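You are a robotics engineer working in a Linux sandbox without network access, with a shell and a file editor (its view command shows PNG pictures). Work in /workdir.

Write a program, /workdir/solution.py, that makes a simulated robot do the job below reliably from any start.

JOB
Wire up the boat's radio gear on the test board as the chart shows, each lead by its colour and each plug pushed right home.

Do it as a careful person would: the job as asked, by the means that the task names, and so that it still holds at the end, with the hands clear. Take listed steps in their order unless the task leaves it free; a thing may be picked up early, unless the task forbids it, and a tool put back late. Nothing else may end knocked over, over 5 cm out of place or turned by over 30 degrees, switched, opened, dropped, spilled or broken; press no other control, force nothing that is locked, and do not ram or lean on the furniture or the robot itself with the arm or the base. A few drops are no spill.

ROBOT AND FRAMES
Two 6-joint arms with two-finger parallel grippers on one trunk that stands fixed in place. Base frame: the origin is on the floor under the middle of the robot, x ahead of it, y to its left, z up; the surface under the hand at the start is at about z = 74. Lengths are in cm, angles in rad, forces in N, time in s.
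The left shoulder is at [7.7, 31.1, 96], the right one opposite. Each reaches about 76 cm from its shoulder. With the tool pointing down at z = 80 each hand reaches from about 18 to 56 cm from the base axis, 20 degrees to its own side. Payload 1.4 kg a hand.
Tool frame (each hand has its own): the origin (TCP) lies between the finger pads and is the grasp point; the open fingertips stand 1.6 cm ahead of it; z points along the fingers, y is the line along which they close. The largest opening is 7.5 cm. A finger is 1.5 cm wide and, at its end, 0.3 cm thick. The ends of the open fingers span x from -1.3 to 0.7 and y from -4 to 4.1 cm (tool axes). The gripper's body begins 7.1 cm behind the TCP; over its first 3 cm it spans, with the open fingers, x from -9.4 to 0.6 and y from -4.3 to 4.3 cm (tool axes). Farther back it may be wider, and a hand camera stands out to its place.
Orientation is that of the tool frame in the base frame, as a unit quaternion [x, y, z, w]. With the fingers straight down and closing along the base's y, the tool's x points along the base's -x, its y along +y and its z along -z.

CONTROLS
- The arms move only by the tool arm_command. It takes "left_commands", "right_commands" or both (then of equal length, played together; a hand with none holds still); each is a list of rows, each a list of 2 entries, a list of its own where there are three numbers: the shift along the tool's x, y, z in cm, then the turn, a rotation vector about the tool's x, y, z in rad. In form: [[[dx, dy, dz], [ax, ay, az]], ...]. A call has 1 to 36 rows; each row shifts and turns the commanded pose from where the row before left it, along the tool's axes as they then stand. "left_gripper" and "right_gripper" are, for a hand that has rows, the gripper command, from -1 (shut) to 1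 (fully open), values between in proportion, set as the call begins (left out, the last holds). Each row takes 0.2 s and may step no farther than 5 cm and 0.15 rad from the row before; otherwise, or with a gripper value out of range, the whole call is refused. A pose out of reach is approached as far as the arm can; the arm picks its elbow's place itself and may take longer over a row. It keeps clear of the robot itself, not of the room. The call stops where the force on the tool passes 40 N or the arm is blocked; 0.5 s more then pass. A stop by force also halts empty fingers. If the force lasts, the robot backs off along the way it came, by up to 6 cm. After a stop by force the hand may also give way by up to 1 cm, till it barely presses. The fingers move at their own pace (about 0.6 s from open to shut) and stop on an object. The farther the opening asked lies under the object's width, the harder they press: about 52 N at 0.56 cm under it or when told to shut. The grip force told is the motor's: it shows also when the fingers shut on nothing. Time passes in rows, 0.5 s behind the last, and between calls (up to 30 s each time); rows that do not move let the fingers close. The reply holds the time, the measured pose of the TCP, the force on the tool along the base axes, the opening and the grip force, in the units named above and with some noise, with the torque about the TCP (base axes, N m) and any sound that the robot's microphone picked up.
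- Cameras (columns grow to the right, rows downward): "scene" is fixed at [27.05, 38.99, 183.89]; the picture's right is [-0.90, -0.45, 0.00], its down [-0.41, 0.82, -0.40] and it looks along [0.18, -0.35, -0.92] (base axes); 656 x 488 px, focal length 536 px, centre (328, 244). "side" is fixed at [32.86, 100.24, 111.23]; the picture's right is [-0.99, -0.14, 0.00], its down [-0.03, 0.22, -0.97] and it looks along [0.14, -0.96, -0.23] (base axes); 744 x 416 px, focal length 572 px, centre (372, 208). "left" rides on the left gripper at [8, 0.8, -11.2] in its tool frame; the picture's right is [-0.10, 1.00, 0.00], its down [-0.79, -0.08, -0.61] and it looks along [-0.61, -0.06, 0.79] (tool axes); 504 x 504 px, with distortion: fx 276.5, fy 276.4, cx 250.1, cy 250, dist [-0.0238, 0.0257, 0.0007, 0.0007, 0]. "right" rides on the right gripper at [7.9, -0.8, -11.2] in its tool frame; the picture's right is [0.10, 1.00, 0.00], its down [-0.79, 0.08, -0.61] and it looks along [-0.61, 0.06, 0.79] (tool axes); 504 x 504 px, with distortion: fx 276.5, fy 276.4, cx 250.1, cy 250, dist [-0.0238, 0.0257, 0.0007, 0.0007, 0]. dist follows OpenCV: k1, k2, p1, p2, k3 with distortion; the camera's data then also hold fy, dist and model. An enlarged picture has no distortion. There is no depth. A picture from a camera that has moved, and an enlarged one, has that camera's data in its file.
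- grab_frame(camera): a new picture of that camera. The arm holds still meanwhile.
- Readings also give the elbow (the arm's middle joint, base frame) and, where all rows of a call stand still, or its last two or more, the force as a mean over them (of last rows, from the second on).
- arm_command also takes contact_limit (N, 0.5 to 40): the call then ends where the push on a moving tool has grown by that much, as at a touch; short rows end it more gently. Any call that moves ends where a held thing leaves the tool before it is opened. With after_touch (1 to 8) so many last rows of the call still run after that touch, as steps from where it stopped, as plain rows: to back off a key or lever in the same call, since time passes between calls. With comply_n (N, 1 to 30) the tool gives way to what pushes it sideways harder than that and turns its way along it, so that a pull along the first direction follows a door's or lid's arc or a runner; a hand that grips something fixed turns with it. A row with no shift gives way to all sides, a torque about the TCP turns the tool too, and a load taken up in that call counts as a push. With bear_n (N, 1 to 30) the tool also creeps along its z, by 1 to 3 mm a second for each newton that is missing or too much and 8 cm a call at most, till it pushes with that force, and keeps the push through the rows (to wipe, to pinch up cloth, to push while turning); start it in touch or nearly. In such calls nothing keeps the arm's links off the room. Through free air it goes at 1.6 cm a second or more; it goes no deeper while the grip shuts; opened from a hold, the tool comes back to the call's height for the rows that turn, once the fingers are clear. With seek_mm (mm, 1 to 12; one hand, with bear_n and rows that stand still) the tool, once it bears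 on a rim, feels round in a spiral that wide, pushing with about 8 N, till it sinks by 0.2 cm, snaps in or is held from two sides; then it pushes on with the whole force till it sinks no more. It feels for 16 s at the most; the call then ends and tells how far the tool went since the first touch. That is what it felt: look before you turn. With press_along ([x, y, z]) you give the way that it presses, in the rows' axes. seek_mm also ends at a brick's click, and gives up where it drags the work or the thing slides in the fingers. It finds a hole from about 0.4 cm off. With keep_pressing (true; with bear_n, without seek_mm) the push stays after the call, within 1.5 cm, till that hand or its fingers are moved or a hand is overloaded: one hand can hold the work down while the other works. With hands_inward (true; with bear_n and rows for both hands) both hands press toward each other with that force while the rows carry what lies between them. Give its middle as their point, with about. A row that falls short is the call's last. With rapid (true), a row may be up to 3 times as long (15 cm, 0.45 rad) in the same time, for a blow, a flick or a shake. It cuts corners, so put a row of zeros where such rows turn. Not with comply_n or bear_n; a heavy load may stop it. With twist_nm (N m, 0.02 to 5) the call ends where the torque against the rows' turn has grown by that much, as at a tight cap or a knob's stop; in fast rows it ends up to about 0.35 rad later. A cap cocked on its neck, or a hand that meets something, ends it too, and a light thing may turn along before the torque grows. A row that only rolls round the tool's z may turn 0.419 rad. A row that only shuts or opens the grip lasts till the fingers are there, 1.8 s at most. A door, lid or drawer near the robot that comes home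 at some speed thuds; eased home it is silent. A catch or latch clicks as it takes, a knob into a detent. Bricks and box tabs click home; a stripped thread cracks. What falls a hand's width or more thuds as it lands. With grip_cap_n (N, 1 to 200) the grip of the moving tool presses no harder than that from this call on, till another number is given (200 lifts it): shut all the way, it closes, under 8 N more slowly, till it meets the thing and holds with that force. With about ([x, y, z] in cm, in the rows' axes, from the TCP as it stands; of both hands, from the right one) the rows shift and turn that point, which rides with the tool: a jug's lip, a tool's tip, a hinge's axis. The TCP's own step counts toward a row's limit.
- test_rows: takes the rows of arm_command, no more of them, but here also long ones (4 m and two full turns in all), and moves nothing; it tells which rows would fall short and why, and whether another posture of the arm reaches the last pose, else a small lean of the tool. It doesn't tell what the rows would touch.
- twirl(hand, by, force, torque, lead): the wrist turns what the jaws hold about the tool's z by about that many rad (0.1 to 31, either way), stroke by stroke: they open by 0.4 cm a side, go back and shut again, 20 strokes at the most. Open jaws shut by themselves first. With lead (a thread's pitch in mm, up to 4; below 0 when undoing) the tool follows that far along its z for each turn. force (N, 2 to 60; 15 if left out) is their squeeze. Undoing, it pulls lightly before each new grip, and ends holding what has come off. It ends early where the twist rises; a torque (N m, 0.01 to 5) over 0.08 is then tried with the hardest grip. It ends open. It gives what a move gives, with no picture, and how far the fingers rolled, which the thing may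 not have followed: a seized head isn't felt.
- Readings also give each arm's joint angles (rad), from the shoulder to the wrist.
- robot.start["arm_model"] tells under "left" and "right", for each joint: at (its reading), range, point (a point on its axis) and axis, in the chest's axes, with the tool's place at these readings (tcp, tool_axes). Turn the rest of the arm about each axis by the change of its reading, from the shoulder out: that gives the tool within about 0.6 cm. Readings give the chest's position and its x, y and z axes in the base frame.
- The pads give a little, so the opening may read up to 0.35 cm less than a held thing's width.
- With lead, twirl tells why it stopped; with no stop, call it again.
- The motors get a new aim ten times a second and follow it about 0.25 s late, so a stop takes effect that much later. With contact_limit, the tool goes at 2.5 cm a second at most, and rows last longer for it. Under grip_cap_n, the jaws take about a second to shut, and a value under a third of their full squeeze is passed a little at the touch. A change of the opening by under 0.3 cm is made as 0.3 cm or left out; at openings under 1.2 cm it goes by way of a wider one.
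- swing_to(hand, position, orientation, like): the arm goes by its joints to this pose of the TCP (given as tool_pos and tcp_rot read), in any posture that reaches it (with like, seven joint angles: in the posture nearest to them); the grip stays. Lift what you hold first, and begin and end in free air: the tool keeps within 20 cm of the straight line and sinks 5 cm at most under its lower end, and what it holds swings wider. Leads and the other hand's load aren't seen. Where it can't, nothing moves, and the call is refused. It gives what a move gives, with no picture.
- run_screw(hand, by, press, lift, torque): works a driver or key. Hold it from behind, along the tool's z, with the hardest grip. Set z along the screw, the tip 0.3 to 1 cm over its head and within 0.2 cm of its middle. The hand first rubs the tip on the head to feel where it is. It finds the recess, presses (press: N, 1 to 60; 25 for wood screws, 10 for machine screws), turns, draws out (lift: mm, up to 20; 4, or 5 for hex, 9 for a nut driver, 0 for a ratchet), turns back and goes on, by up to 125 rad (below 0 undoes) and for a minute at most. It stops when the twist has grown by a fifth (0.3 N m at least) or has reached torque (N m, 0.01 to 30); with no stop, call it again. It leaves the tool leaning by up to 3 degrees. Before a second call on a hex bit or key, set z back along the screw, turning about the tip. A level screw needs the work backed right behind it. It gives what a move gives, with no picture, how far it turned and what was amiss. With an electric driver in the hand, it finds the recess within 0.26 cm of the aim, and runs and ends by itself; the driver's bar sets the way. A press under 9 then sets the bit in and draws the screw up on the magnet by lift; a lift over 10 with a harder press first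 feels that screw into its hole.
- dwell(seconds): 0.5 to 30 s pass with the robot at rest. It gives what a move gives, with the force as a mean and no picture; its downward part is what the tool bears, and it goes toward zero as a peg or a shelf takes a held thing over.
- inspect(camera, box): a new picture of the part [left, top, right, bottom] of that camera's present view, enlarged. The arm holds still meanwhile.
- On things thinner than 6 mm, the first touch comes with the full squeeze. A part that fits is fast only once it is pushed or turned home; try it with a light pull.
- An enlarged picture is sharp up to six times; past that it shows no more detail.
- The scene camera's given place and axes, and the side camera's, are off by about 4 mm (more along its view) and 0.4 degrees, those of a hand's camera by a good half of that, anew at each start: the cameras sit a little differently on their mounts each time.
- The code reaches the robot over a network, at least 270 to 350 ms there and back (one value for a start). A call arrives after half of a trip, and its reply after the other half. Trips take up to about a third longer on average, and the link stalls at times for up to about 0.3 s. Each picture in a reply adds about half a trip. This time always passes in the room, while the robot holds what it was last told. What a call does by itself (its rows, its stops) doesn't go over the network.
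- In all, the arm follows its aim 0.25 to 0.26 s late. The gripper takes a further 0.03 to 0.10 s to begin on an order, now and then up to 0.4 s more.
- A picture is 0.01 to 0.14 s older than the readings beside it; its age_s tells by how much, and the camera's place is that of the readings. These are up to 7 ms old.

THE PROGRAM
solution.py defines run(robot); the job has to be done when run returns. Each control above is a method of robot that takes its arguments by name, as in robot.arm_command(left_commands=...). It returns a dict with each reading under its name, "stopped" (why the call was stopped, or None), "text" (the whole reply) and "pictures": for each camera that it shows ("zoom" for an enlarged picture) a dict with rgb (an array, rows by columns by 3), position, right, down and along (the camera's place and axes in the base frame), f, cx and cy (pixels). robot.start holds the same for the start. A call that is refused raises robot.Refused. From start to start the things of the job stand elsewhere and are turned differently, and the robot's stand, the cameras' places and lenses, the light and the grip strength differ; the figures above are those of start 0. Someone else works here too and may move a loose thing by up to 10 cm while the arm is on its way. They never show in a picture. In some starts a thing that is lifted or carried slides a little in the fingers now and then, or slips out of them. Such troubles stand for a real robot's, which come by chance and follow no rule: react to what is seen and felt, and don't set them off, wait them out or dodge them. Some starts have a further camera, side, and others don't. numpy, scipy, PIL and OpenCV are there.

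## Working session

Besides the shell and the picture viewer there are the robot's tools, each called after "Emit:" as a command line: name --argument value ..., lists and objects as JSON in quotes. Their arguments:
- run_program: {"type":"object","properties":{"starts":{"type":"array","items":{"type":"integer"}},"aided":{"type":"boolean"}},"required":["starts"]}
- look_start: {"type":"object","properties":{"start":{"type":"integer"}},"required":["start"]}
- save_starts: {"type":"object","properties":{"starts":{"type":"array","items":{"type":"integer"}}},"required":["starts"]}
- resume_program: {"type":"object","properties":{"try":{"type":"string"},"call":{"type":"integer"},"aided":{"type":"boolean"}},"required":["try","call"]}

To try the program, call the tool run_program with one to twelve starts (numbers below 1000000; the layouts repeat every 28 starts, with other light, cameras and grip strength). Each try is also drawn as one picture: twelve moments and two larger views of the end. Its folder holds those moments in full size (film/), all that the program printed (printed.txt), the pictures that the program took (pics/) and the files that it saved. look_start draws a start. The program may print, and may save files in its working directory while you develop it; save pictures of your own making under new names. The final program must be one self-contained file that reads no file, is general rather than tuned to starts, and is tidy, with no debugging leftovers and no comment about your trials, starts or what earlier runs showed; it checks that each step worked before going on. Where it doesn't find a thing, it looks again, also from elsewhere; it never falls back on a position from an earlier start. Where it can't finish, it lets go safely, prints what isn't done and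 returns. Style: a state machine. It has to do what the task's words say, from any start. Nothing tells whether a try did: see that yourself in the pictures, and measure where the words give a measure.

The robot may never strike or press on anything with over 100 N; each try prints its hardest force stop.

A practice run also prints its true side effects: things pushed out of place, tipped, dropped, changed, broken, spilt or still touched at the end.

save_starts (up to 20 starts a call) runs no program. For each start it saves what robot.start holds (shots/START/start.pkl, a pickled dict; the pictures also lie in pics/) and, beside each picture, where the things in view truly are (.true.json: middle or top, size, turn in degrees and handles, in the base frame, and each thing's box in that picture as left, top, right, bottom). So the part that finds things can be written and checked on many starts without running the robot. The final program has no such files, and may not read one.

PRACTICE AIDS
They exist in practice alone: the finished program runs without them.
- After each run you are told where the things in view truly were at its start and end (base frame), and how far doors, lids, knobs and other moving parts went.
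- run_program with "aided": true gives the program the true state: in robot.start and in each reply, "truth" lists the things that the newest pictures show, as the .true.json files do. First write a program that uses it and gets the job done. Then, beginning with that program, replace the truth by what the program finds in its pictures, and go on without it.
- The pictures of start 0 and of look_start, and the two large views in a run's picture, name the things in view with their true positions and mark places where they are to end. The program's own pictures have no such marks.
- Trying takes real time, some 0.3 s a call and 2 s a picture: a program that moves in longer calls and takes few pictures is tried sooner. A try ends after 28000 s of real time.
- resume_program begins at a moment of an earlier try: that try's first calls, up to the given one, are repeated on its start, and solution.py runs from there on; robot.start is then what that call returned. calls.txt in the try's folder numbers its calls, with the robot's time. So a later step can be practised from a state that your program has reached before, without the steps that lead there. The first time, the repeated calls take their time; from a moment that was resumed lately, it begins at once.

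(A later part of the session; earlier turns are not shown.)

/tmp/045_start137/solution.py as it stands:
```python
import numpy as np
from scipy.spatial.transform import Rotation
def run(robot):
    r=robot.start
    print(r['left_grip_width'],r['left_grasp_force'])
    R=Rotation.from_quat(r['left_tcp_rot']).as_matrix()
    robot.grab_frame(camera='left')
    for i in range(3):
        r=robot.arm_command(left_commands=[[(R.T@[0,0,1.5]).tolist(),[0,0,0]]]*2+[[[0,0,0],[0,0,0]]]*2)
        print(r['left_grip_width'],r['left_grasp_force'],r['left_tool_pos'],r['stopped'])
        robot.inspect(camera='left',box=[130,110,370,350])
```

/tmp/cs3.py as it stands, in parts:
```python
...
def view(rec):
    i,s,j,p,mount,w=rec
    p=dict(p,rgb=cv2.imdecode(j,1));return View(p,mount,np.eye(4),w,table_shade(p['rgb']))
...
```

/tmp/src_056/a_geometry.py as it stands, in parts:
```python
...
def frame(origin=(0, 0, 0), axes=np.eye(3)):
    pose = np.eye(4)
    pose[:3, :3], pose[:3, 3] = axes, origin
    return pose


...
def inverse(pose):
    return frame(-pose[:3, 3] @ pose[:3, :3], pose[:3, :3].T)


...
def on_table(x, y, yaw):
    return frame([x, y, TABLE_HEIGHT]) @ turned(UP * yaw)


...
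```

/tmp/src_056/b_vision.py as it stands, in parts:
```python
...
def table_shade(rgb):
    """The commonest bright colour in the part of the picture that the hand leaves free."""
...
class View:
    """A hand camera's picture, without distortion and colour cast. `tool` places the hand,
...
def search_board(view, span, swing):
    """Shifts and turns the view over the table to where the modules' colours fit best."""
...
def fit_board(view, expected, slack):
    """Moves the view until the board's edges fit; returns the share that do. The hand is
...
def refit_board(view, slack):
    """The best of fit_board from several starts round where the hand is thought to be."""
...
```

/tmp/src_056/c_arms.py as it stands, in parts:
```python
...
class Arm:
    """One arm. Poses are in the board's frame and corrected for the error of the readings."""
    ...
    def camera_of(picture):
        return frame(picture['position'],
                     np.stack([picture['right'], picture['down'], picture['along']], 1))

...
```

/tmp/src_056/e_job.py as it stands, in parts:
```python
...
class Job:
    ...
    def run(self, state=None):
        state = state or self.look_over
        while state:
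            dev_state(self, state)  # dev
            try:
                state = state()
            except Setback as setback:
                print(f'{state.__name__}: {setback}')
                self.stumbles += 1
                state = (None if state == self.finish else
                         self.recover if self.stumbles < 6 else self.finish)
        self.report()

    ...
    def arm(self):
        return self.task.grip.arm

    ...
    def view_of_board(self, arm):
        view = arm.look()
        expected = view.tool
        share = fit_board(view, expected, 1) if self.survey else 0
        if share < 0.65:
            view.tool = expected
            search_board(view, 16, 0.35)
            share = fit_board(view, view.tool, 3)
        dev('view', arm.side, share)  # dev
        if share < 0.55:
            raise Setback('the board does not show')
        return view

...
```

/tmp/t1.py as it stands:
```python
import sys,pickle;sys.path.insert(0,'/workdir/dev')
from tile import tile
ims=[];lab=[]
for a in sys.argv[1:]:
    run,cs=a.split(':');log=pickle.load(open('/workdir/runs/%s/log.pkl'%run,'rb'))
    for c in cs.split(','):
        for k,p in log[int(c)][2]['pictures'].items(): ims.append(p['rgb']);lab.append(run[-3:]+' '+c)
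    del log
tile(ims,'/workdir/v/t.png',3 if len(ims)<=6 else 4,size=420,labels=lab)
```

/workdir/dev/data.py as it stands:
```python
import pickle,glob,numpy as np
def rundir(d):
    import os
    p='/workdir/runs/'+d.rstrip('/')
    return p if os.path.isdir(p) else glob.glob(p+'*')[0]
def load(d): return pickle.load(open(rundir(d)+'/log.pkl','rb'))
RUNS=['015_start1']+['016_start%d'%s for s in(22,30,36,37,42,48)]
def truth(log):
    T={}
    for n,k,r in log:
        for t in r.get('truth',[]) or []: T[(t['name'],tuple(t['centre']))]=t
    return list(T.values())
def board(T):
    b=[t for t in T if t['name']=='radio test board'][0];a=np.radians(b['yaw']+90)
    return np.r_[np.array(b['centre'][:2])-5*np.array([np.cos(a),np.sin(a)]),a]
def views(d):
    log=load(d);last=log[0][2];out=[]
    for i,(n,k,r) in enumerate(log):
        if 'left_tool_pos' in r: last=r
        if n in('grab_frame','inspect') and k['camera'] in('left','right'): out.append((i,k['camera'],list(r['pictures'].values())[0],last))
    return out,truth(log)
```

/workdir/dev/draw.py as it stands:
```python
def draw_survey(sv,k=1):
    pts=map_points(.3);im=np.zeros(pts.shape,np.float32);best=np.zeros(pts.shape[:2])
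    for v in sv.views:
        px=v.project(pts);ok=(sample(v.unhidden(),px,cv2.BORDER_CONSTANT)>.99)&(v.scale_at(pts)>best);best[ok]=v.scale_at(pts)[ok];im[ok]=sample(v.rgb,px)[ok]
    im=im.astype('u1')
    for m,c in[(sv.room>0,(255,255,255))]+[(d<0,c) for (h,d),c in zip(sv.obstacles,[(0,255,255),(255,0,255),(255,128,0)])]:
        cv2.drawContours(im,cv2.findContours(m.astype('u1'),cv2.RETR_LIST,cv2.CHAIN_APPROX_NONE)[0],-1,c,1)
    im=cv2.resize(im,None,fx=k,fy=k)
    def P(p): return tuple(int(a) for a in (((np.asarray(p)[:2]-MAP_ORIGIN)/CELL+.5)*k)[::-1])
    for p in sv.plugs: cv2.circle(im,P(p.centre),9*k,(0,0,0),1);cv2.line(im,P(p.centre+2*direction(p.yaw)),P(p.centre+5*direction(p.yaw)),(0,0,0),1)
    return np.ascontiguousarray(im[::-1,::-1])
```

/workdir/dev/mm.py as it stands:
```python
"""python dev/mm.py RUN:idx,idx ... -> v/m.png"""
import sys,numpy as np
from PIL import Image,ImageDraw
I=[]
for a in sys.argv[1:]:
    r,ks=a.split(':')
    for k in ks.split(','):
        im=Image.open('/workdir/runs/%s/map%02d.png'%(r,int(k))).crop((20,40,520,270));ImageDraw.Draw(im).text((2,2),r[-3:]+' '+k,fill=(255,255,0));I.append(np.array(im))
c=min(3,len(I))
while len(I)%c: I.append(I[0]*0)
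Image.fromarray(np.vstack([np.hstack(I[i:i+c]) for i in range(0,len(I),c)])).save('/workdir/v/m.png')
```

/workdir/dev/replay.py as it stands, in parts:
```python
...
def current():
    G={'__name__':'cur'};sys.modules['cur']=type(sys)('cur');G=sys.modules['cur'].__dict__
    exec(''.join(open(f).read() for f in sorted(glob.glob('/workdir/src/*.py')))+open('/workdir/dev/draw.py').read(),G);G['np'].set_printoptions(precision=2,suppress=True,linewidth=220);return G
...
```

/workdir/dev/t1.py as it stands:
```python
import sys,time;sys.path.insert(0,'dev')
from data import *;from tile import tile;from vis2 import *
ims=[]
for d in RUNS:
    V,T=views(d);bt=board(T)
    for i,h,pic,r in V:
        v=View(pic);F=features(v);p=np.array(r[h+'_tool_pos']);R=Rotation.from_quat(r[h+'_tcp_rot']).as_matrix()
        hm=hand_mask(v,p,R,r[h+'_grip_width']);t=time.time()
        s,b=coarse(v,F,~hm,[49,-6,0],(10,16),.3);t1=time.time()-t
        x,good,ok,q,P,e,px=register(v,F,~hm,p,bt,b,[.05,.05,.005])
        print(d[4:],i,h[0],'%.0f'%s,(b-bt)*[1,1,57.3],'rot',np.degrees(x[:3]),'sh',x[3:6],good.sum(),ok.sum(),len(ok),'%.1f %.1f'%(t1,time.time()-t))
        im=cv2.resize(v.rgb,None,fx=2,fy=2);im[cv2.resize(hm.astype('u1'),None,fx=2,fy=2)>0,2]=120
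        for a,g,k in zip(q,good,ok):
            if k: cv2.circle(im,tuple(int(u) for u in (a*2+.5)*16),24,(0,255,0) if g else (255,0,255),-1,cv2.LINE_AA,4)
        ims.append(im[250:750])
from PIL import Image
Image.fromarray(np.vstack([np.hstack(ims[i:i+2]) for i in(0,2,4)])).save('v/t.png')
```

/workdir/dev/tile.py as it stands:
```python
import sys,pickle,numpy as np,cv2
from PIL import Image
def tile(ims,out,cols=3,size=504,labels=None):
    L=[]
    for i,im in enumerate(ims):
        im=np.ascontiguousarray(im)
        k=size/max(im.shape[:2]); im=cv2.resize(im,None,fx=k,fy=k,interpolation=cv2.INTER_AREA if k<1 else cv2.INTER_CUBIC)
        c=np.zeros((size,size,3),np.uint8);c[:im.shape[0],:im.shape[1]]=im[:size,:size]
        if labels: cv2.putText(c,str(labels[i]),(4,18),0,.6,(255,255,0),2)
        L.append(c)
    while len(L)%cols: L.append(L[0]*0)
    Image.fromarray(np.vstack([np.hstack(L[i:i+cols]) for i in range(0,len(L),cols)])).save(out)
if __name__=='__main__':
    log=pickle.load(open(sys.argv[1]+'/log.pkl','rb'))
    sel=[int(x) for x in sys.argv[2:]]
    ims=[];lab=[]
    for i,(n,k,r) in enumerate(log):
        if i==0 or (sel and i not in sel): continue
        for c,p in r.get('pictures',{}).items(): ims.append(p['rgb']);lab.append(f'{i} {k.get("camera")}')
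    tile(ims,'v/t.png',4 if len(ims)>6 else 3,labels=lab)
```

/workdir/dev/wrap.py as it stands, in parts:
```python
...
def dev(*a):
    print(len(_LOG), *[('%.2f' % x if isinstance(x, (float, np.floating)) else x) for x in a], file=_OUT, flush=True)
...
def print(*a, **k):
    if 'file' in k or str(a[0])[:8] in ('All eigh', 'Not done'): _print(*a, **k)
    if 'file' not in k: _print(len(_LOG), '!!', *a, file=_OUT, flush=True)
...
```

```bash
cd /workdir && cat src/d_plan.py
```

```text
# ---------------------------------------------------------------------------- planning
HOVER = 4.5           # the hand looks at a plug from this far above its grip
CARRY_HEIGHT = 9.5
DRAW_HEIGHT = 26.5    # a plug lifted so high draws the other end of its lead, still lying,
DRAW_REACH = 21.0     # to so far from the point below it
# For each purpose of laying a plug down: how far its cord may well be left bent, and how much
# it matters that the plug can be plugged from there.
FAIR_BENDS = {'lay': 0.8, 'part': 0.5, 'draw': 1.3}
URGENCIES = {'lay': 6.0, 'part': 0.0, 'draw': 2.5}
# The pitches and rolls, in degrees and the best first, with which the hand takes a plug to put
# it in, a plug to lay it down, or a cord.
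PLUGGING_LEANS = (35, 42), (0, 7, -7, 14, -14)
LAYING_LEANS = (20, 10, 35), (0, 7, -7, 14, -14, 21, -21)
CORD_LEANS = (15, 30), (0,)
GATE_GAP = 5.0        # the hand looks at the board with the pin this far from it
RUN_UP_GAP = 2.6      # the pin is lined up in runs from this far before the socket
READY_GAP = 0.7       # to this far


def lifted(pose, height):
    return frame(UP * height) @ pose


def shortfall(value, wanted):
    return np.maximum(0.0, 1 - value / wanted) ** 2


def hand_spheres(opening):
    """Centres and radii that cover the fingers, the gripper, its camera and the wrist."""
    spheres = [[x, sign * (opening / 2 + thick), z, 0] for z, front, thick in FINGER_SECTIONS
               for x in (front, (front + 0.7) / 2, 0.7) for sign in (1, -1)]
    spheres += [[x, y, -8.2, 1.1] for x in (-8.4, -4.4, -0.4) for y in (-3.4, 0, 3.4)]
    spheres += [[8, y, -11.2, 1.8] for y in (-0.8, 0.8)]
    spheres += [[-4.4, 0, z, 4.5] for z in (-13, -18, -23)]
    return np.array(spheres)


def room_for_hand(survey, pose, opening):
    spheres = hand_spheres(opening)
    return survey.clearance(apply(pose, spheres[:, :3]), spheres[:, 3])


@dataclass
class Grip:
    """A way to take something that lies on the table, the fingers' heels beside it."""
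    arm: Arm
    pitch: float
    roll: float = 0.0
    twist: float = 0.0        # of the hand against the plug; the shutting fingers take it out
    backward: bool = False    # the hand heads toward the cord, not toward the pin
    opening: float = 3.2
    cost: float = 0.0

    def heading(self, yaw):
        return wrap(yaw + np.pi * self.backward)

    def pose(self, centre, yaw, dip=0.0):
        """The hand's pose for a plug with this centre and yaw, whose pin points down by dip."""
        depth = (BODY_RADIUS - 0.8 * abs(np.sin(self.roll))) / np.cos(self.roll)
        behind = 1 - 1.2 * self.pitch if self.backward else 0.7
        return (frame(centre) @ turned(UP * self.heading(yaw)) @ turned(EX * self.roll)
                @ turned(EY * dip * (self.pitch > rad(30) and not self.backward))
                @ hand_pose([-behind, 0, -depth], 0, self.pitch, tool_point=FINGER_HEEL))

    def onto(self, plug):
        return self.pose(plug.centre, plug.yaw + self.twist, plug.dip)

    def adapted(self, plug):
        """This grip, or the nearest twist of it with which the hand gets to the plug."""
        most = rad(55 if plug.remainder else 37)
        for change in sorted(rad(np.arange(-32, 33, 4)), key=abs):
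            grip = replace(self, twist=self.twist + change)
            if abs(grip.twist) < most and self.arm.margin(grip.onto(plug)) > 0.02:
                return grip
        raise Setback('the hand cannot turn to the plug')


@dataclass
class Task:
    """To take a plug or a piece of its cord, and put it into a socket or down on a spot."""
    piece: Plug
    grip: Grip
    cost: float
    socket: float = None
    spot: Plug = None
    summits: tuple = ()           # where it is lifted to on the way, to draw the lead in

    @property
    def goal(self):
        """The hand's pose in which it takes the piece."""
        return self.grip.onto(self.piece)

    def resembles(self, other):
        return (self.grip.arm is other.grip.arm and self.grip.backward == other.grip.backward
                and self.piece.colour == other.piece.colour
                and (self.socket is None) == (other.socket is None)
                and bool(self.piece.remainder) == bool(other.piece.remainder)
                and np.linalg.norm(self.piece.centre - other.piece.centre)
                < (6 if self.piece.remainder else 2.5))


def in_the_way(survey, plug, opening):
    """How much other leads, or the table's edge, are where the fingers come down; infinite
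    if they would come down round a seated plug or its cord, or pinch two cords."""
    pose = frame(plug.centre) @ turned(UP * plug.yaw)
    gap = min(look_up(overhead, apply(pose, np.outer([-2, -1, 0, 1], EX))).min() - opening / 2
              for colour, overhead in survey.overheads.items()
              if colour != plug.colour or plug.centre[2] <= BODY_RADIUS)
    across = apply(pose, [[x, y, 0] for x in np.arange(-1.2, 0.7, 0.2)
                          for y in np.arange(-opening / 2 - 0.4, opening / 2 + 0.5, 0.2)])
    others = look_up(survey.clutter[plug.colour], across)
    if gap < 1.1 or (plug.remainder and others.min() < 0.6):
        return np.inf
    return (12 * np.mean(others < 0) + 2 * np.mean(look_up(survey.room, across) < 0)
            + 8 * shortfall(gap, 2.6))


def grips_for(survey, plug, arm, backward, pitches, rolls):
    """The ways in which this arm can take this plug, the best first."""
    grips = []
    crowding = {opening: in_the_way(survey, plug, opening) for opening in (3.2, 2.4)}
    for pitch, roll, twist in product(pitches, rolls, (0, 12, -12, 24, -24)):
        for opening in (3.2, 2.4)[:1 + (abs(twist) < 20)]:
            grip = Grip(arm, rad(pitch), rad(roll), rad(twist), backward, opening)
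            pose = grip.onto(plug)
            margin = arm.margin(pose, lifted(pose, CARRY_HEIGHT))
            if margin < 0.07:
                break
            room = room_for_hand(survey, pose, opening)
            if room > 0 and np.isfinite(crowding[opening]):
                grip.cost = (abs(pitch - pitches[0]) / 25 + (roll / 12) ** 2 + (twist / 20) ** 2
                             + (3.2 - opening) + 3 * shortfall(margin, 0.3)
                             + 4 * shortfall(room, 1.5) + crowding[opening])
                grips.append(grip)
    return sorted(grips, key=lambda grip: grip.cost)


def socket_point(socket):
    return np.array([0, socket, SOCKET_HEIGHT])


def holding_pose(survey, arm, socket):
    """Where the shut fingers of this arm best press the board down while the other hand
    pushes at this socket: on a module's flat top, as upright as the arm's length allows."""
    shoulder = apply(inverse(arm.rig.board), [6, 30 * SIDES[arm.side], 96])
    options = []
    for box in BOARD_BOXES[1:]:
        for x, y, pitch in product((1.8, 2.8), np.linspace(box[1] + 2.2, box[4] - 2.2, 4),
                                   range(20, 66, 5)):
            apart = (y - socket) * SIDES[arm.side]
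            spot = np.array([x, y, box[5]])
            pose = hand_pose(spot, np.arctan2(*(spot - shoulder)[1::-1]), rad(pitch),
                             tool_point=FINGER_HEEL)
            if apart > 14 and arm.margin(pose, lifted(pose, 9)) > 0.12:
                room = room_for_hand(survey, lifted(pose, 1.2), 0)
                cost = abs(apart - 19) / 8 + pitch / 20 - x + 5 * shortfall(room, 1)
                options.append((cost, pose))
    return min(options, key=lambda option: option[0])[1] if options else None


def plugging_cost(survey, arm, pitch, socket):
    """How awkward it is for this arm to push a plug into this socket; infinite if it cannot."""
    seat = Grip(arm, pitch).pose(socket_point(socket) - EX * BODY_LENGTH / 2, 0)
    pushing = arm.solve(seat) + arm.push(seat, FINGER_HEEL, 24 * EX)
    margin = min(arm.margin(seat, frame([-GATE_GAP - 2, 0, 6]) @ seat), joint_margin(pushing) + 0.1)
    if margin < 0.1 or holding_pose(survey, arm.rig.other(arm), socket) is None:
        return np.inf
    return 3 * shortfall(margin, 0.3) + 2 * (arm.solve(seat)[4] - np.pi / 2) ** 2


def route(grip, start, spot, summits=()):
    """The hand's poses on the way from where it took a piece to above a spot. From the summit
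    of a draw it stays high at first, so that the cord stays taut and pushes nothing back."""
    def pose(centre, heading, pitch):
        return (grip.pose(centre, heading + np.pi * grip.backward)
                @ turned(EY * (grip.pitch - pitch)))

    first, last = grip.heading(start.yaw + grip.twist), grip.heading(spot.yaw)
    origin = start.centre + UP * CARRY_HEIGHT - min(start.remainder, 4) * direction(start.yaw)
    goal, pitch, delay = spot.centre + UP * 6, grip.pitch, 1
    if len(summits) > 1:
        origin[1] = summits[0][1]
    poses = [pose(origin, first, pitch)] + [pose(point, 0, rad(42)) for point in summits[:-1]]
    if summits:
        origin = summits[-1]
        first, pitch, delay = (last, pitch, 1) if start.remainder else (0.0, rad(36), 3)
    else:
        origin[0] = min(origin[0], -6)
    for share in np.linspace(0, 1, 9):
        late = share ** delay
        poses.append(pose(origin + (goal - origin) * [late, share, late],
                          first + share * (last - first), pitch + late * (grip.pitch - pitch)))
    return poses


class Lead:
    """What can be done next with one lead."""

    def __init__(self, survey, rig, colour):
        self.survey, self.rig, self.colour, self.length = survey, rig, colour, CORD_LENGTH[colour]
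        self.free = [socket for socket in CHART[colour] if socket not in survey.seated]
        self.seated = [seated_plug(colour, socket) for socket in CHART[colour]
                       if socket in survey.seated]
        self.plugs = [plug for plug in survey.plugs if plug.colour == colour]
        self.clutter = survey.clutter[colour]
        self.socket_costs = {(arm, pitch, socket): plugging_cost(survey, arm, rad(pitch), socket)
                             for arm, pitch, socket
                             in product(rig.arms, PLUGGING_LEANS[0], self.free)}

    def mate(self, plug):
        """The plug at the other end of the cord, if it shows."""
        return next((other for other in self.seated + self.plugs
                     if np.linalg.norm(other.centre - plug.centre) > 2.7), None)

    def far_end(self, plug):
        """The plug at the other end of the cord; if it does not show, where the cord heads."""
        if self.mate(plug):
            return self.mate(plug)
        cord = self.survey.trace_cord(plug, self.length)
        onward = unit(cord[-1] - [plug.centre, *cord][-min(4, len(cord) + 1)]) * [1, 1, 0]
        return Plug(self.colour, cord[-1] + (0.8 * (self.length - len(cord)) + 2.25) * onward,
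                    np.arctan2(onward[1], onward[0]))

    def runs_back(self, plug):
        """Whether this plug's cord runs past the board to a plug that is out of reach."""
        return (not self.seated and not plug.remainder and self.far_end(plug).centre[0]
                > max(7 if self.mate(plug) else 4, plug.centre[0] + 12))

    def drawing(self, plug, arm):
        """Where to lift a plug to, to draw the other end of its lead forward: first beside the
        board, which peels the cord out if the board stands on it, then back toward the robot;
        farther where the lane is too narrow for the hand to get at a plug beside the board."""
        passing = min(self.survey.trace_cord(plug, self.length), key=lambda point: abs(point[0]))[1]
        room = np.minimum(self.survey.room, self.survey.overhead - 2)
        options = []
        for y, x in product(np.sign(passing) * np.arange(27, 38, 0.5), range(-28, -18)):
            lane = look_up(room, np.c_[np.arange(-14, 5), np.full(19, y)]).min()
            summits = np.array([-3, y, DRAW_HEIGHT]), np.array([x, y, DRAW_HEIGHT])
            landing = summits[1] + EX * DRAW_REACH
            points = [*summits, *(summits[1] - np.outer((5, 10), np.sign(y) * EY))]
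            margin = arm.margin(*[hand_pose(point + UP, 0, rad(pitch))
                                  for point, pitch in zip(points, (42, 36, 36, 36))])
            options.append((5 * shortfall(lane, 11) + ((y - passing) / 12) ** 2
                            + abs(landing[0] + (7 if lane < 6.5 else 5)) / 5
                            + 8 * shortfall(self.survey.inland(landing), 13)
                            + 30 * shortfall(margin, 0.15), summits))
        return min(options, key=lambda option: option[0])[1]

    def hoisting(self, piece):
        """Where to lift a piece from the middle of a seated plug's cord to, to haul in its end."""
        if self.seated and piece.remainder > (12 if self.plugs else 0):
            held = self.length + 2.25 - piece.remainder
            way = direction(0, rad(np.interp(held, (8, 14), (110, 78))))
            return (self.seated[0].tail + min(0.9 * held, piece.remainder) * way,)
        return ()

    def trouble(self, places):
        """How hard it would be to get at plugs that lie at these places."""
        survey = self.survey
        low, tall, _ = [look_up(distance, places).clip(0) for _, distance in survey.obstacles]
        return (8 * shortfall(look_up(survey.room, places).clip(0), 4.5)
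                + 5 * shortfall(low, 6) + 8 * shortfall(tall, 6)
                + 8 * shortfall(look_up(survey.overhead, places), 7)
                + 8 * shortfall(survey.inland(places), 6) + (places[..., 0] + 2).clip(0) / 3)

    def straying(self, places, socket):
        """How much plugs at these places would be pushed about by their cord, over the table's
        edge or under seated plugs, or would lie under it, when their mate goes into this socket."""
        slack = self.length - np.linalg.norm(places - socket_point(socket), axis=-1)
        beside = np.hypot((places[..., 0] + 9).clip(None, 0), places[..., 1] - socket)
        return (np.clip(slack / 8, 0, 1.5) * (0.8 + 5 * shortfall(self.survey.inland(places), 11))
                + 12 * shortfall(look_up(self.survey.overhead, places), np.maximum(1, slack - 8))
                + 8 * shortfall(beside, 7))

    def propping(self, places, axes):
        """How much plugs that lie so would be tipped by their cord riding over a raised loop."""
        props = (4.5, self.survey.loops[self.colour]), (7, self.survey.overhead)
        return np.max([(most - behind / 4)
                       * shortfall(look_up(distances, places - behind * axes).clip(0), 1.5)
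                       for most, distances in props for behind in np.arange(2, 12, 0.8)], 0)

    def plugging_tasks(self, plug):
        """The ways to take a plug as it lies and put it into a free socket."""
        mate = self.far_end(plug)
        awkward = self.propping(plug.centre, direction(plug.yaw)) / 2
        if not self.seated:
            awkward += min(self.trouble(mate.centre) + 3 * (not self.mate(plug)), 12)
        for arm in self.rig.arms:
            grips = grips_for(self.survey, plug, arm, False, *PLUGGING_LEANS)
            for pitch, socket in product(PLUGGING_LEANS[0], self.free):
                grip = next((grip for grip in grips if grip.pitch == rad(pitch)), None)
                if grip and np.isfinite(self.socket_costs[arm, pitch, socket]):
                    cost = awkward + grip.cost + self.socket_costs[arm, pitch, socket]
                    if not self.seated:
                        cost += self.straying(mate.centre, socket)
                    yield Task(plug, grip, cost, socket)

    def open_places(self):
        """Places where a plug would lie in the open, and how crowded each is."""
        places = map_points(BODY_RADIUS)[::7, ::7].reshape(-1, 3)
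        room = look_up(self.survey.room, places)
        crowding = (8 * shortfall(room, 6) + 8 * shortfall(look_up(self.clutter, places), 3.5)
                    + 24 * shortfall(look_up(self.survey.overhead, places), 6)
                    + 2.5 * self.covering(places, places))
        kept = (places[:, 0] < -5) & (places[:, 1] < 35) & (room > 3) & (crowding < 6)
        return places[kept], crowding[kept]

    def retaking_cost(self, spot):
        """How awkward it would be to plug from this spot."""
        costs = [np.inf]
        for arm in self.rig.arms:
            pose = Grip(arm, rad(35)).onto(spot)
            margin = arm.margin(pose)
            if margin > 0.07:
                costs.append(3 * shortfall(margin, 0.45)
                             + 4 * shortfall(room_for_hand(self.survey, pose, 3.2), 2.5)
                             + min(self.socket_costs[arm, 35, socket] for socket in self.free))
        return min(costs)

    def covering(self, starts, ends):
        """How much straight cords between these points would lie over other leads' plugs."""
        chords, costs = ends - starts, 0.0
        for plug in self.survey.plugs:
            if plug.colour != self.colour:
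                shares = (chords * (plug.centre - starts)).sum(-1) / (1e-9 + (chords ** 2).sum(-1))
                nearest = starts + shares.clip(0, 1)[..., None] * chords
                costs = costs + 4 * shortfall(np.linalg.norm(nearest - plug.centre, axis=-1), 4.5)
        return costs

    def spot_costs(self, held, grip, mate, purpose):
        """For plugs that lie at open places (columns) and point in all directions (rows):
        the spots for the held piece, and how far each is from what is wanted: in the open,
        with the cord not in a heap, and with a loose mate drawn or pushed to a good place;
        and how much the other end would stray if this one, or else the mate, is plugged first."""
        places, crowding = self.open_places()
        yaws = rad(np.arange(-180, 180, 12))[:, None]
        turns = grip.heading(yaws) - grip.heading(held.yaw)
        axes = np.stack([np.cos(yaws), np.sin(yaws), 0 * yaws], -1)
        spots = places - 0.8 * held.remainder * axes
        costs = (crowding + 0.1 * turns ** 2 + 99 * (look_up(self.survey.room, spots) < 2)
                 + 2 * shortfall(look_up(self.clutter, places + 2 * axes).clip(0), 1.5)
                 + 2 * shortfall(look_up(self.survey.room, places - 7 * axes).clip(0), 2)
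                 + 1.5 * held.remainder * shortfall(self.survey.inland(places), 14)
                 + 8 * shortfall(np.linalg.norm((places - mate.centre)[:, :2], axis=1), 9)
                 + self.propping(places, axes))
        chords, chord = (spots - 2.25 * axes - mate.tail) * [1, 1, 0], (held.tail - mate.tail)[:2]
        leaving = wrap(np.arctan2(chords[..., 1], chords[..., 0]) - mate.yaw - np.pi)
        before = wrap(np.arctan2(chord[1], chord[0]) - mate.yaw - np.pi)
        curl = before + wrap(held.yaw - before - mate.yaw - np.pi)
        arriving = curl + turns - leaving
        bends = abs(np.array([leaving * bool(self.seated),
                              wrap(arriving) if self.hoisting(held) else arriving]))
        length = self.length - held.remainder
        slack = (length - np.linalg.norm(chords, axis=-1)
                 - 4.5 * (bends - np.sin(bends.clip(0, np.pi))).sum(0))
        costs += (bends[1] / FAIR_BENDS[purpose]) ** 2
        strays = np.zeros((2, *costs.shape))
        if self.seated:
            costs += ((slack - 4) / 9) ** 2 + 99 * (slack < 2) + self.covering(mate.tail, places)
            return spots, yaws, costs, strays
        pushed = (np.clip(slack - 2 * max(0, length - np.linalg.norm(chord)), 0, 10)
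                  * np.interp(bends[1], (0.3, 1.0), (1, 0.35)))
        landings = mate.centre - unit(chords) * np.minimum(slack, pushed)[..., None]
        costs += self.trouble(landings) + self.covering(landings, places) / 2
        if purpose == 'part':
            return spots, yaws, costs + abs(landings[..., 1] - max(self.free) + 3) / 1.2, strays
        costs += 8 * shortfall(look_up(self.survey.overhead, (landings + mate.centre) / 2), 6)
        costs += (slack / 9) ** 2 + (pushed / 5) ** 2 + self.covering(landings, places) / 2
        for stray, end in zip(strays, (landings, places)):
            stray += np.min([self.straying(end, socket) for socket in self.free], 0)
        return spots, yaws, costs, strays

    def laying_task(self, piece, grip, mate, summits=(), purpose='lay'):
        """The best way to lay a piece, taken with this grip, so that its plug is easy to take."""
        held = replace(piece, yaw=piece.yaw + grip.twist)
        if purpose == 'draw':
            mate = Plug(self.colour, summits[1] * [1, 1, 0] + EX * DRAW_REACH, 0)
            held = Plug(self.colour, mate.centre - EX * (self.length + 4.5), np.pi)
        spots, yaws, costs, strays = self.spot_costs(held, grip, mate, purpose)
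        costs, strays, best = costs + strays.min(0), strays - strays.min(0), None
        for index in np.argsort(costs, None)[:6000]:
            turn, place = np.unravel_index(index, costs.shape)
            spot, cost = Plug(self.colour, spots[turn, place], yaws[turn, 0]), costs[turn, place]
            if cost > (best.cost - grip.cost if best else 40):
                break
            pose = grip.pose(spot.centre, spot.yaw)
            if grip.arm.margin(pose) > 0.08:
                ahead = 0.8 * piece.remainder * direction(spot.yaw)
                plug = replace(spot, centre=spot.centre + ahead)
                firsts = strays[:, turn, place] + [self.retaking_cost(plug), URGENCIES[purpose]]
                cost += (grip.cost + firsts.min()
                         + 4 * shortfall(room_for_hand(self.survey, pose, 3.2), 2))
                if (cost < (best.cost if best else np.inf)
                        and grip.arm.margin(*route(grip, piece, spot, summits)) > 0.03):
                    best = Task(piece, grip, cost, spot=spot, summits=summits)
        return best

    def laying_tasks(self, piece, mate, purpose='lay'):
        """The ways to take a piece from either end and lay it out anew."""
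        drawing = self.runs_back(piece)
        purpose = 'draw' if drawing else purpose
        leans = CORD_LEANS if piece.remainder else LAYING_LEANS
        for backward, arm in product((True,) if drawing else (False, True), self.rig.arms):
            grips = grips_for(self.survey, piece, arm, backward, *leans)
            summits = self.drawing(piece, arm) if drawing and grips else self.hoisting(piece)
            task = grips and self.laying_task(piece, grips[0], mate, summits, purpose)
            if task:
                task.cost += piece.remainder / 2
                yield task

    def cord_pieces(self):
        """Pieces of cord by which a loose plug can be moved, each with the lead's other plug."""
        for plug in self.plugs:
            cord, mate = self.survey.trace_cord(plug, 15), self.far_end(plug)
            for index in range(2, len(cord) - 2, 2):
                yield self.piece_of(cord[::-1], len(cord) - 1 - index, index + 2.25), mate
        for plug in self.seated + (self.plugs if len(self.plugs) < len(self.free) else []):
            cord = self.survey.trace_cord(plug, self.length)
            for index in range(len(cord) - 1, 6 if self.seated else 11, -2):
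                yield self.piece_of(cord, index, self.length - index + 2.25), plug

    def piece_of(self, cord, index, remainder):
        along = cord[min(index + 2, len(cord) - 1)] - cord[index - 2]
        return Plug(self.colour, np.r_[cord[index, :2], max(BODY_RADIUS, cord[index, 2])],
                    np.arctan2(along[1], along[0]), remainder=remainder)

    def parting_task(self):
        """How to draw the lead to the right until all of it lies before its own sockets;
        None if it does."""
        if self.seated or not self.plugs:
            return None
        piece = min(self.plugs, key=lambda plug: plug.centre[1])
        mate = self.far_end(piece)
        if mate.centre[1] < max(self.free) + 2.5:
            return None
        tasks = [task for task in self.laying_tasks(piece, mate, 'part')
                 if np.linalg.norm(task.spot.centre - mate.centre) > self.length + 6.5]
        return min(tasks, key=lambda task: task.cost, default=None)

    def next_task(self, fair_cost, tried):
        """Plugging if it costs no more than is fair; else laying a plug out anew; else moving
        it by its cord. What has been tried before costs more."""
        stages = [
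            (task for plug in self.plugs for task in self.plugging_tasks(plug)),
            (task for plug in self.plugs for task in self.laying_tasks(plug, self.far_end(plug))),
            (task for piece, mate in self.cord_pieces() for task in self.laying_tasks(piece, mate))]
        best = None
        for stage, least in zip(stages, (0, fair_cost, fair_cost + 2)):
            if best and best.cost <= least:
                break
            for task in stage:
                repeats = sum(task.resembles(other) for other in tried)
                task.cost = least + task.cost / (3 if least else 1) + 2 * repeats ** 2
                if repeats < 3 and (best is None or task.cost < best.cost):
                    best = task
        return best
```

```bash
cd /workdir && head -34 runs/056_start447/dev.txt | cut -c1-170 | grep -vE 'tow|above|down'; for r in runs/05[1456]_*; do grep -m2 ' view ' $r/dev.txt | awk '{printf "%s ",$4}'; done; echo; grep -h ' view ' runs/05[1456]_*/dev.txt | awk '{print $4}' | sort -n | head -20 | tr '\n' ' '
```

```text
0 == look_over real 0 t 0.00
4 view left 0.92
5 view right 0.65
5 wall -50.13 0.19 0.07
5 board [47.93 -6.53] -10.16 skews [ 0.08 -0.32 -0.04  2.19 -0.7   3.43] [ 0.31  0.34  1.34 -2.57  1.25  0.78]
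5 plugs b(-3.8,-23.4,-72|1.21) b(-14.6,9.4,108|1.18) y(-12.8,-19.8,-90|1.29) y(-12.6,20.2,84|1.29) g(-19.8,25.2,-174|1.26) r(-13.4,-28.0,-180|1.25) seated []
5 == choose real 11 t 4.70
5 TASK yellow [-12.8 -19.8] -90.00 right [10.  0. 12.] False 3.20 cost 7.26 socket None ('spot', array([ -7.4, -35.8]), -84) () None
5 == hover real 14 t 4.70
10 camera shift [-0.3   0.01  0.14]
10 hover 0.86 [ 2.02 -0.48 -1.36] [ 0.92 -3.81]
10 == descend real 21 t 17.60
13 == take real 25 t 26.10
14 shut [ 0.67  0.11 -0.15] 1.10
20 laid [ 1.53 -0.39  0.11] 1.10 [0.3, 0.7, 0.5]
22 == look_over real 47 t 43.40
26 view left 0.91
27 view right 0.87
27 wall -51.77 0.21 0.07
27 board [49.71 -4.77] -5.12 skews [-0.16  0.21  0.36  1.63 -0.99 -0.8 ] [ 0.22 -0.16  0.73 -2.07 -1.91 -3.09]
27 plugs b(-14.4,9.2,102|1.29) b(-4.0,-25.4,-72|1.19) y(-10.0,-37.2,-78|1.28) y(-12.6,4.0,90|1.24) g(-19.2,25.4,-174|1.29) r(-15.0,-29.6,-174|1.23) seated []
27 == choose real 54 t 48.30
27 TASK blue [-14.4   9.2] 102.00 right [35.  0.  0.] False 3.20 cost 0.52 socket 5.80 None () None
27 == hover real 55 t 48.30
32 camera shift [-0.05  0.05 -0.1 ]
32 hover 0.79 [-0.77  0.02 -0.56] [ 2.07 -1.42]
0.84 0.86 0.81 0.85 0.87 0.85 0.85 0.89 0.87 0.86 0.88 0.80 0.90 0.84 0.85 0.76 0.82 0.87 0.90 0.80 0.84 0.81 0.90 0.87 0.88 0.88 0.92 0.89 0.83 0.78 0.85 0.84 0.93 0.88 0.84 0.86 0.89 0.84 0.90 0.87 0.91 0.81 0.90 0.82 0.91 0.85 0.85 0.80 0.83 0.86 0.88 0.85 0.92 0.88 0.88 0.82 0.86 0.80 0.89 0.73 0.86 0.83 0.91 0.84 0.76 0.86 0.83 0.88 0.95 0.88 0.88 0.85 0.94 0.88 0.88 0.84 0.87 0.84 0.81 0.82 0.87 0.84 0.88 0.84 0.92 0.85 0.91 0.85 0.85 0.78 0.87 0.76 0.89 0.84 0.92 0.65 
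0.65 0.67 0.68 0.69 0.70 0.70 0.70 0.70 0.70 0.70 0.70 0.71 0.71 0.71 0.71 0.71 0.71 0.72 0.72 0.72 
```

```bash
cd /workdir && awk '$1>=135 && $1<=206' runs/056_start389/dev.txt | grep -E ' (push|holder|ring|hold|gate|STOPPED|first) ' | sed -E 's/  +/ /g' | cut -c1-130
```

```text
139 hold [0.12 0.06 0.09] [-0.34 -2.36] 0.56 1.08
141 gate 0.64 [ 0.33 -0.05 -0.02] [-0.43 1.13 -0.42]
142 hold [0.04 0.05 0.08] [-0.05 -2.01] 0.66 1.08
145 holder [ 0.17 -0.18 0.72] [ 2.8 23.5 7.05]
146 first [-3.42 -0.49 0.2 ]
147 hold [0.02 0.05 0.08] [-0.12 -2.27] 0.65 1.08
147 ring [ 0.03 -0.21 -0.03] 0.64
149 hold [0.12 0.03 0.08] [-0.04 -2.05] 0.66 1.08
149 ring [ 0. -0.07 -0.2 ] 0.39
157 push 15 [0.16 0.42 0.14] [-0.59 -0.18 0.39]
158 first [-3.55 -0.41 -1.83]
159 hold [0.09 0.04 0.08] [-0.09 -2. ] 0.63 1.08
159 ring [ 0.12 -0.21 0.06] 1.00
162 hold [ 0.11 -0. 0.05] [-0.04 -1.69] 0.70 1.08
162 ring [ 0.11 -0.21 0.02] 0.35
171 push 15 [0.05 0.53 0.58] [-0.79 -0.16 0.34]
172 first [-3.23 -0.64 -2.13]
173 hold [0.07 0.03 0.07] [-0.11 -2.01] 0.60 1.08
173 ring [ 0.17 -0.22 0.05] 1.00
182 hold [-0. 0.06 0.07] [-0.05 -2.29] 0.65 1.08
182 ring [0.18 0. 0.07] 0.12
184 push 15 [-0.13 0.45 -0.52] [-0.93 -0.2 0.3 ]
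185 first [-3.61 -0.86 -3.1 ]
186 hold [0.1 0.04 0.06] [ 0.07 -1.8 ] 0.70 1.08
186 ring [ 0.19 -0.19 0.07] 0.79
194 hold [0.06 0.02 0.06] [ 0.05 -1.97] 0.72 1.08
194 ring [ 0.18 -0.27 0. ] 0.17
196 STOPPED arm_command stopped in row 12 (left hand): the force on the tool passed its limit at 40 N (the readings are from after
197 push 15 [-0.05 -0.49 0.11] [-1.22 -0.3 0.01]
198 first [-3.39 -1.34 -3.11]
199 hold [0.11 0.05 0.07] [-0.11 -1.65] 0.69 1.08
199 ring [ 0.19 -0.19 0.07] 0.50
200 first [-2.56 -0.13 0.48]
201 hold [0.03 0.03 0.06] [-0.16 -1.9 ] 0.60 1.08
201 ring [ 0.19 -0.24 0.04] 0.39
202 first [-2.34 0.09 0.67]
203 hold [0.08 0.03 0.07] [-0.16 -1.71] 0.58 1.08
203 ring [ 0.18 -1.32 -1.05] 0.21
204 first [-2.2 0.41 0.97]
205 hold [0.12 0.03 0.07] [-0.27 -1.47] 0.65 1.08
205 ring [ 0.18 -1.28 -1.1 ] 0.18
```

```bash
cd /workdir && awk '$1>=146 && $1<=197' runs/056_start389/dev.txt | grep -E ' (run|push|first) ' | sed -E 's/  +/ /g' | cut -c1-60 | tr '\n' ';'; python - <<'E'
import pickle,numpy as np
np.set_printoptions(precision=2,suppress=True,linewidth=200)
log=pickle.load(open('/workdir/runs/056_start389/log.pkl','rb'))
print()
for i in list(range(146,160)):
    n,k,r=log[i]
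    if n=='arm_command': print(i,np.array(r['right_joint angles']),r['right_contact_force'],r['right_tool_pos'],r['right_elbow'],r['text'][:0], [l for l in r['text'].split('\n') if 'short' in l or 'clear' in l or 'reach' in l][:1])
E
python /tmp/t1.py 056_start389:141,147,149,159,162,203; python dev/mm.py 056_start389:4
```

```text
146 first [-3.42 -0.49 0.2 ];149 run [-0.33 -0.16 0.49];150 run [-0.29 0.5 0.37];151 run [-0.65 -0.05 -0.2 ];152 run [-0.71 -0.26 -0.39];153 run [-0.73 -0.1 -0.21];154 run [-0.9 -0.37 -0.52];155 run [-0.63 0.05 -0.04];157 push 15 [0.16 0.42 0.14] [-0.59 -0.18 0.39];158 first [-3.55 -0.41 -1.83];160 run [-0.1 0.43 0.57];162 run [-0.9 -0.11 -0.18];163 run [-0.29 -0.01 0.56];164 run [-0.71 -0.35 0.01];165 run [-0.43 0.11 0.67];166 run [-0.6 0.01 0.44];167 run [-0.79 -0.3 0.06];168 run [-0.56 0.17 0.52];169 run [-0.93 -0. 0.12];171 push 15 [0.05 0.53 0.58] [-0.79 -0.16 0.34];172 first [-3.23 -0.64 -2.13];174 run [-0.44 0.51 0.85];175 run [-0.4 0.04 0.55];176 run [-0.39 0.12 0.65];177 run [-0.39 0.24 0.83];178 run [-0.51 -0.15 0.42];179 run [-0.67 0.04 0.49];180 run [-0.78 0.04 0.31];182 run [-0.78 -0.06 0.2 ];184 push 15 [-0.13 0.45 -0.52] [-0.93 -0.2 0.3 ];185 first [-3.61 -0.86 -3.1 ];187 run [-0.3 0.52 0.94];188 run [-0.6 0. 0.37];189 run [-0.6 -0.05 0.32];190 run [-0.43 0.34 0.82];191 run [-0.39 0.18 0.83];192 run [-0.5 -0.1 0.55];194 run [-0.79 -0.13 0.07];197 push 15 [-0.05 -0.49 0.11] [-1.22 -0.3 0.01];
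146 [0.91 0.91 0.   1.36 0.42 2.18 0.8 ] [-3.0, -2.8, 0.8] [43.75, 7.46, 79.29] [20.0, -11.91, 112.21]  []
148 [0.87 0.96 0.   1.27 0.4  2.18 0.75] [-2.0, -3.9, 0.4] [46.73, 7.53, 79.45] [21.21, -11.9, 111.19]  []
150 [0.88 0.98 0.   1.24 0.41 2.18 0.76] [-3.9, -3.5, 0.9] [46.81, 8.18, 79.33] [21.19, -11.6, 110.69]  []
151 [0.88 0.98 0.   1.25 0.42 2.18 0.75] [-2.8, -2.8, 0.0] [46.43, 7.66, 78.84] [21.3, -11.6, 110.7]  []
152 [0.87 0.98 0.   1.26 0.42 2.17 0.76] [-2.5, -2.4, -1.5] [46.37, 7.48, 78.7] [21.31, -11.68, 110.71]  []
153 [0.88 0.98 0.   1.25 0.43 2.17 0.75] [-1.8, -3.1, -0.5] [46.36, 7.61, 78.87] [21.31, -11.6, 110.68]  []
154 [0.88 0.98 0.   1.26 0.43 2.17 0.76] [-2.4, -2.8, 0.4] [46.18, 7.39, 78.59] [21.3, -11.6, 110.8]  []
155 [0.88 0.98 0.   1.24 0.43 2.17 0.75] [-2.4, -2.9, 0.7] [46.47, 7.75, 79.03] [21.29, -11.6, 110.72]  []
156 [0.86 0.99 0.   1.19 0.46 2.15 0.73] [-3.9, -3.7, 1.5] [47.26, 8.05, 79.69] [21.61, -11.7, 110.49]  []
157 [0.86 1.   0.   1.19 0.45 2.15 0.72] [-4.2, -3.6, -0.9] [47.29, 7.96, 79.01] [21.8, -11.51, 110.2]  []
158 [0.91 0.96 0.   1.34 0.41 2.16 0.78] [-1.8, -2.1, -0.5] [43.58, 7.44, 77.2] [20.5, -11.4, 111.2]  []
```

View /workdir/v/t.png

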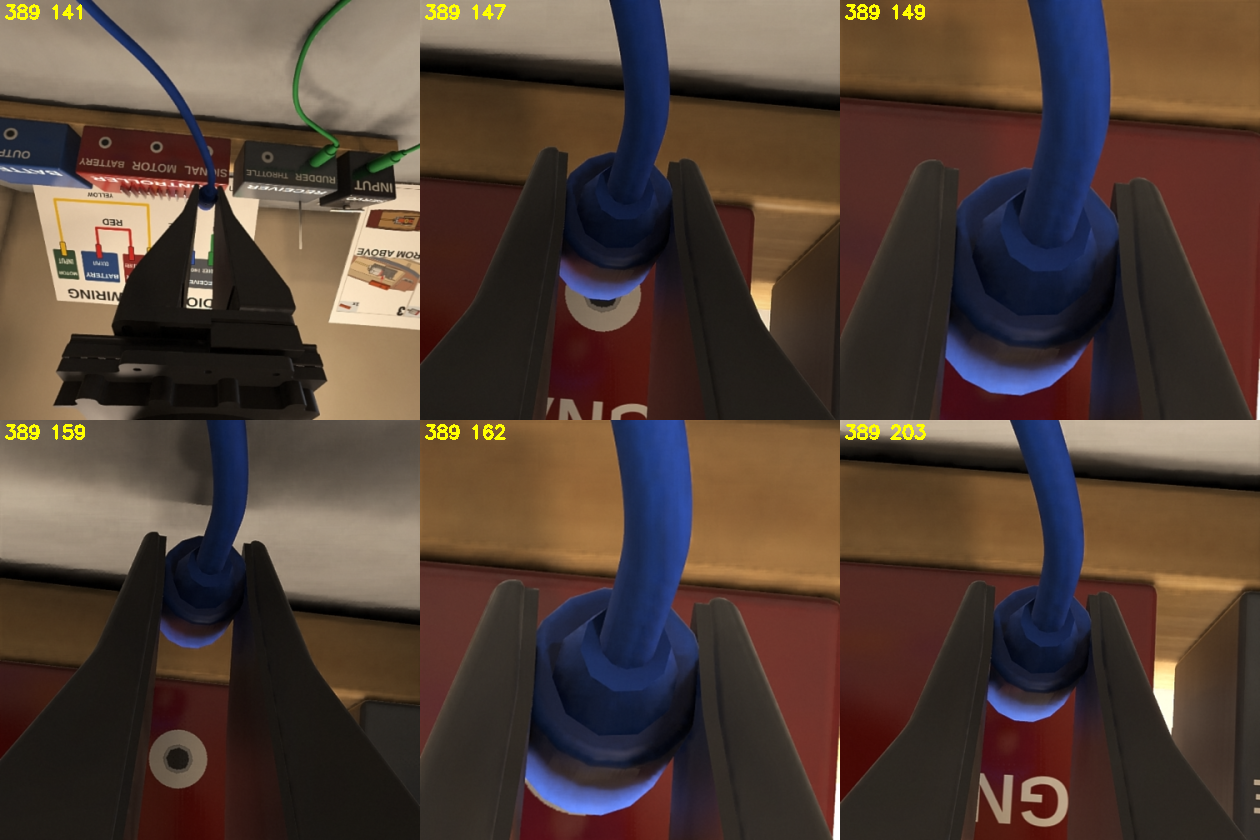

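```bash
cd /workdir && cat > /tmp/fb.py <<'E'
import sys,pickle,glob,os,time;sys.path.insert(0,'/workdir/dev')
from replay import *
G=current();np=G['np'];G['dev']=lambda *a:0;globals().update({k:G[k] for k in 'frame inverse Rotation View Arm table_shade on_table search_board fit_board refit_board rotation_of'.split()})
for d in sys.argv[1:]:
    log=pickle.load(open(d+'/log.pkl','rb'))[:7];last=log[0][2];out=[]
    for i,(n,k,r) in enumerate(log):
        if 'left_tool_pos' in r: last=r
        if n=='grab_frame':
            s=k['camera'];p=r['pictures'][s]
            reading=frame(last[s+'_tool_pos'],Rotation.from_quat(last[s+'_tcp_rot']).as_matrix())
            v=View(p,inverse(reading)@Arm.camera_of(p),inverse(on_table(50,-5,0))@reading,last[s+'_grip_width'],table_shade(p['rgb']))
            search_board(v,16,.35);t=v.tool;a=fit_board(v,t,3);ta=v.tool;v.tool=t;t0=time.time();b=refit_board(v,3)
            out.append('%s %.2f %.2f %s %.0fs'%(s[0],a,b,(v.tool[:3,3]-ta[:3,3]).round(1),time.time()-t0))
    print(d[-3:],*out,flush=True)
E
python /tmp/fb.py runs/056_start447 runs/056_start442 runs/056_start436 runs/055_start260 runs/054_start242 runs/054_start236 runs/051_start200 runs/055_start256 runs/055_start268
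```

```text
447 l 0.92 0.93 [-0.  -0.1 -0. ] 2s r 0.65 0.86 [-2.8 -1.1  1.3] 3s
442 l 0.89 0.89 [0. 0. 0.] 3s r 0.84 0.85 [-0.  0. -0.] 3s
436 l 0.87 0.87 [0. 0. 0.] 2s r 0.76 0.77 [0. 0. 0.] 3s
260 l 0.88 0.89 [0.2 0.1 0. ] 3s r 0.85 0.85 [-0.  0.  0.] 2s
242 l 0.91 0.92 [ 0. -0. -0.] 2s r 0.85 0.86 [0. 0. 0.] 3s
236 l 0.90 0.90 [ 0. -0. -0.] 2s r 0.87 0.88 [ 0.3 -0.3 -0.2] 2s
200 l 0.85 0.86 [ 0.1  0.1 -0. ] 2s r 0.89 0.90 [-0. -0. -0.] 2s
256 l 0.83 0.83 [-0. -0. -0.] 2s r 0.86 0.86 [0. 0. 0.] 2s
268 l 0.89 0.89 [0. 0. 0.] 2s r 0.73 0.75 [-0. -0.  0.] 3s
```

```bash
cd /workdir && python - <<'E'
p='src/e_job.py';s=open(p).read()
old=s[s.index("        share = fit_board(view, expected, 1) if self.survey else 0\n"):s.index("        dev('view', arm.side, share)")]
s=s.replace(old,'''        fits = [(fit_board(view, expected, 1), view.tool)] if self.survey else []
        if not fits or fits[0][0] < 0.75:
            view.tool = expected
            search_board(view, 16, 0.35)
            fits.append((refit_board(view, 3), view.tool))
        share, view.tool = max(fits, key=lambda fit: fit[0])
''')
s=s.replace('''            except Setback as setback:
                print(f'{state.__name__}: {setback}')
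''','''            except (Setback, ValueError) as setback:      # a fit has nothing to go by
                dev('!!', _tb.format_exc()) if isinstance(setback, ValueError) else 0  # dev
                print(f'{state.__name__}: {setback}')
''').replace("# a fit has nothing to go by","# the latter: a fit without data")
open(p,'w').write(s)
E
./build.sh && cp -r src /tmp/src_057
```

```text
(no output)
```

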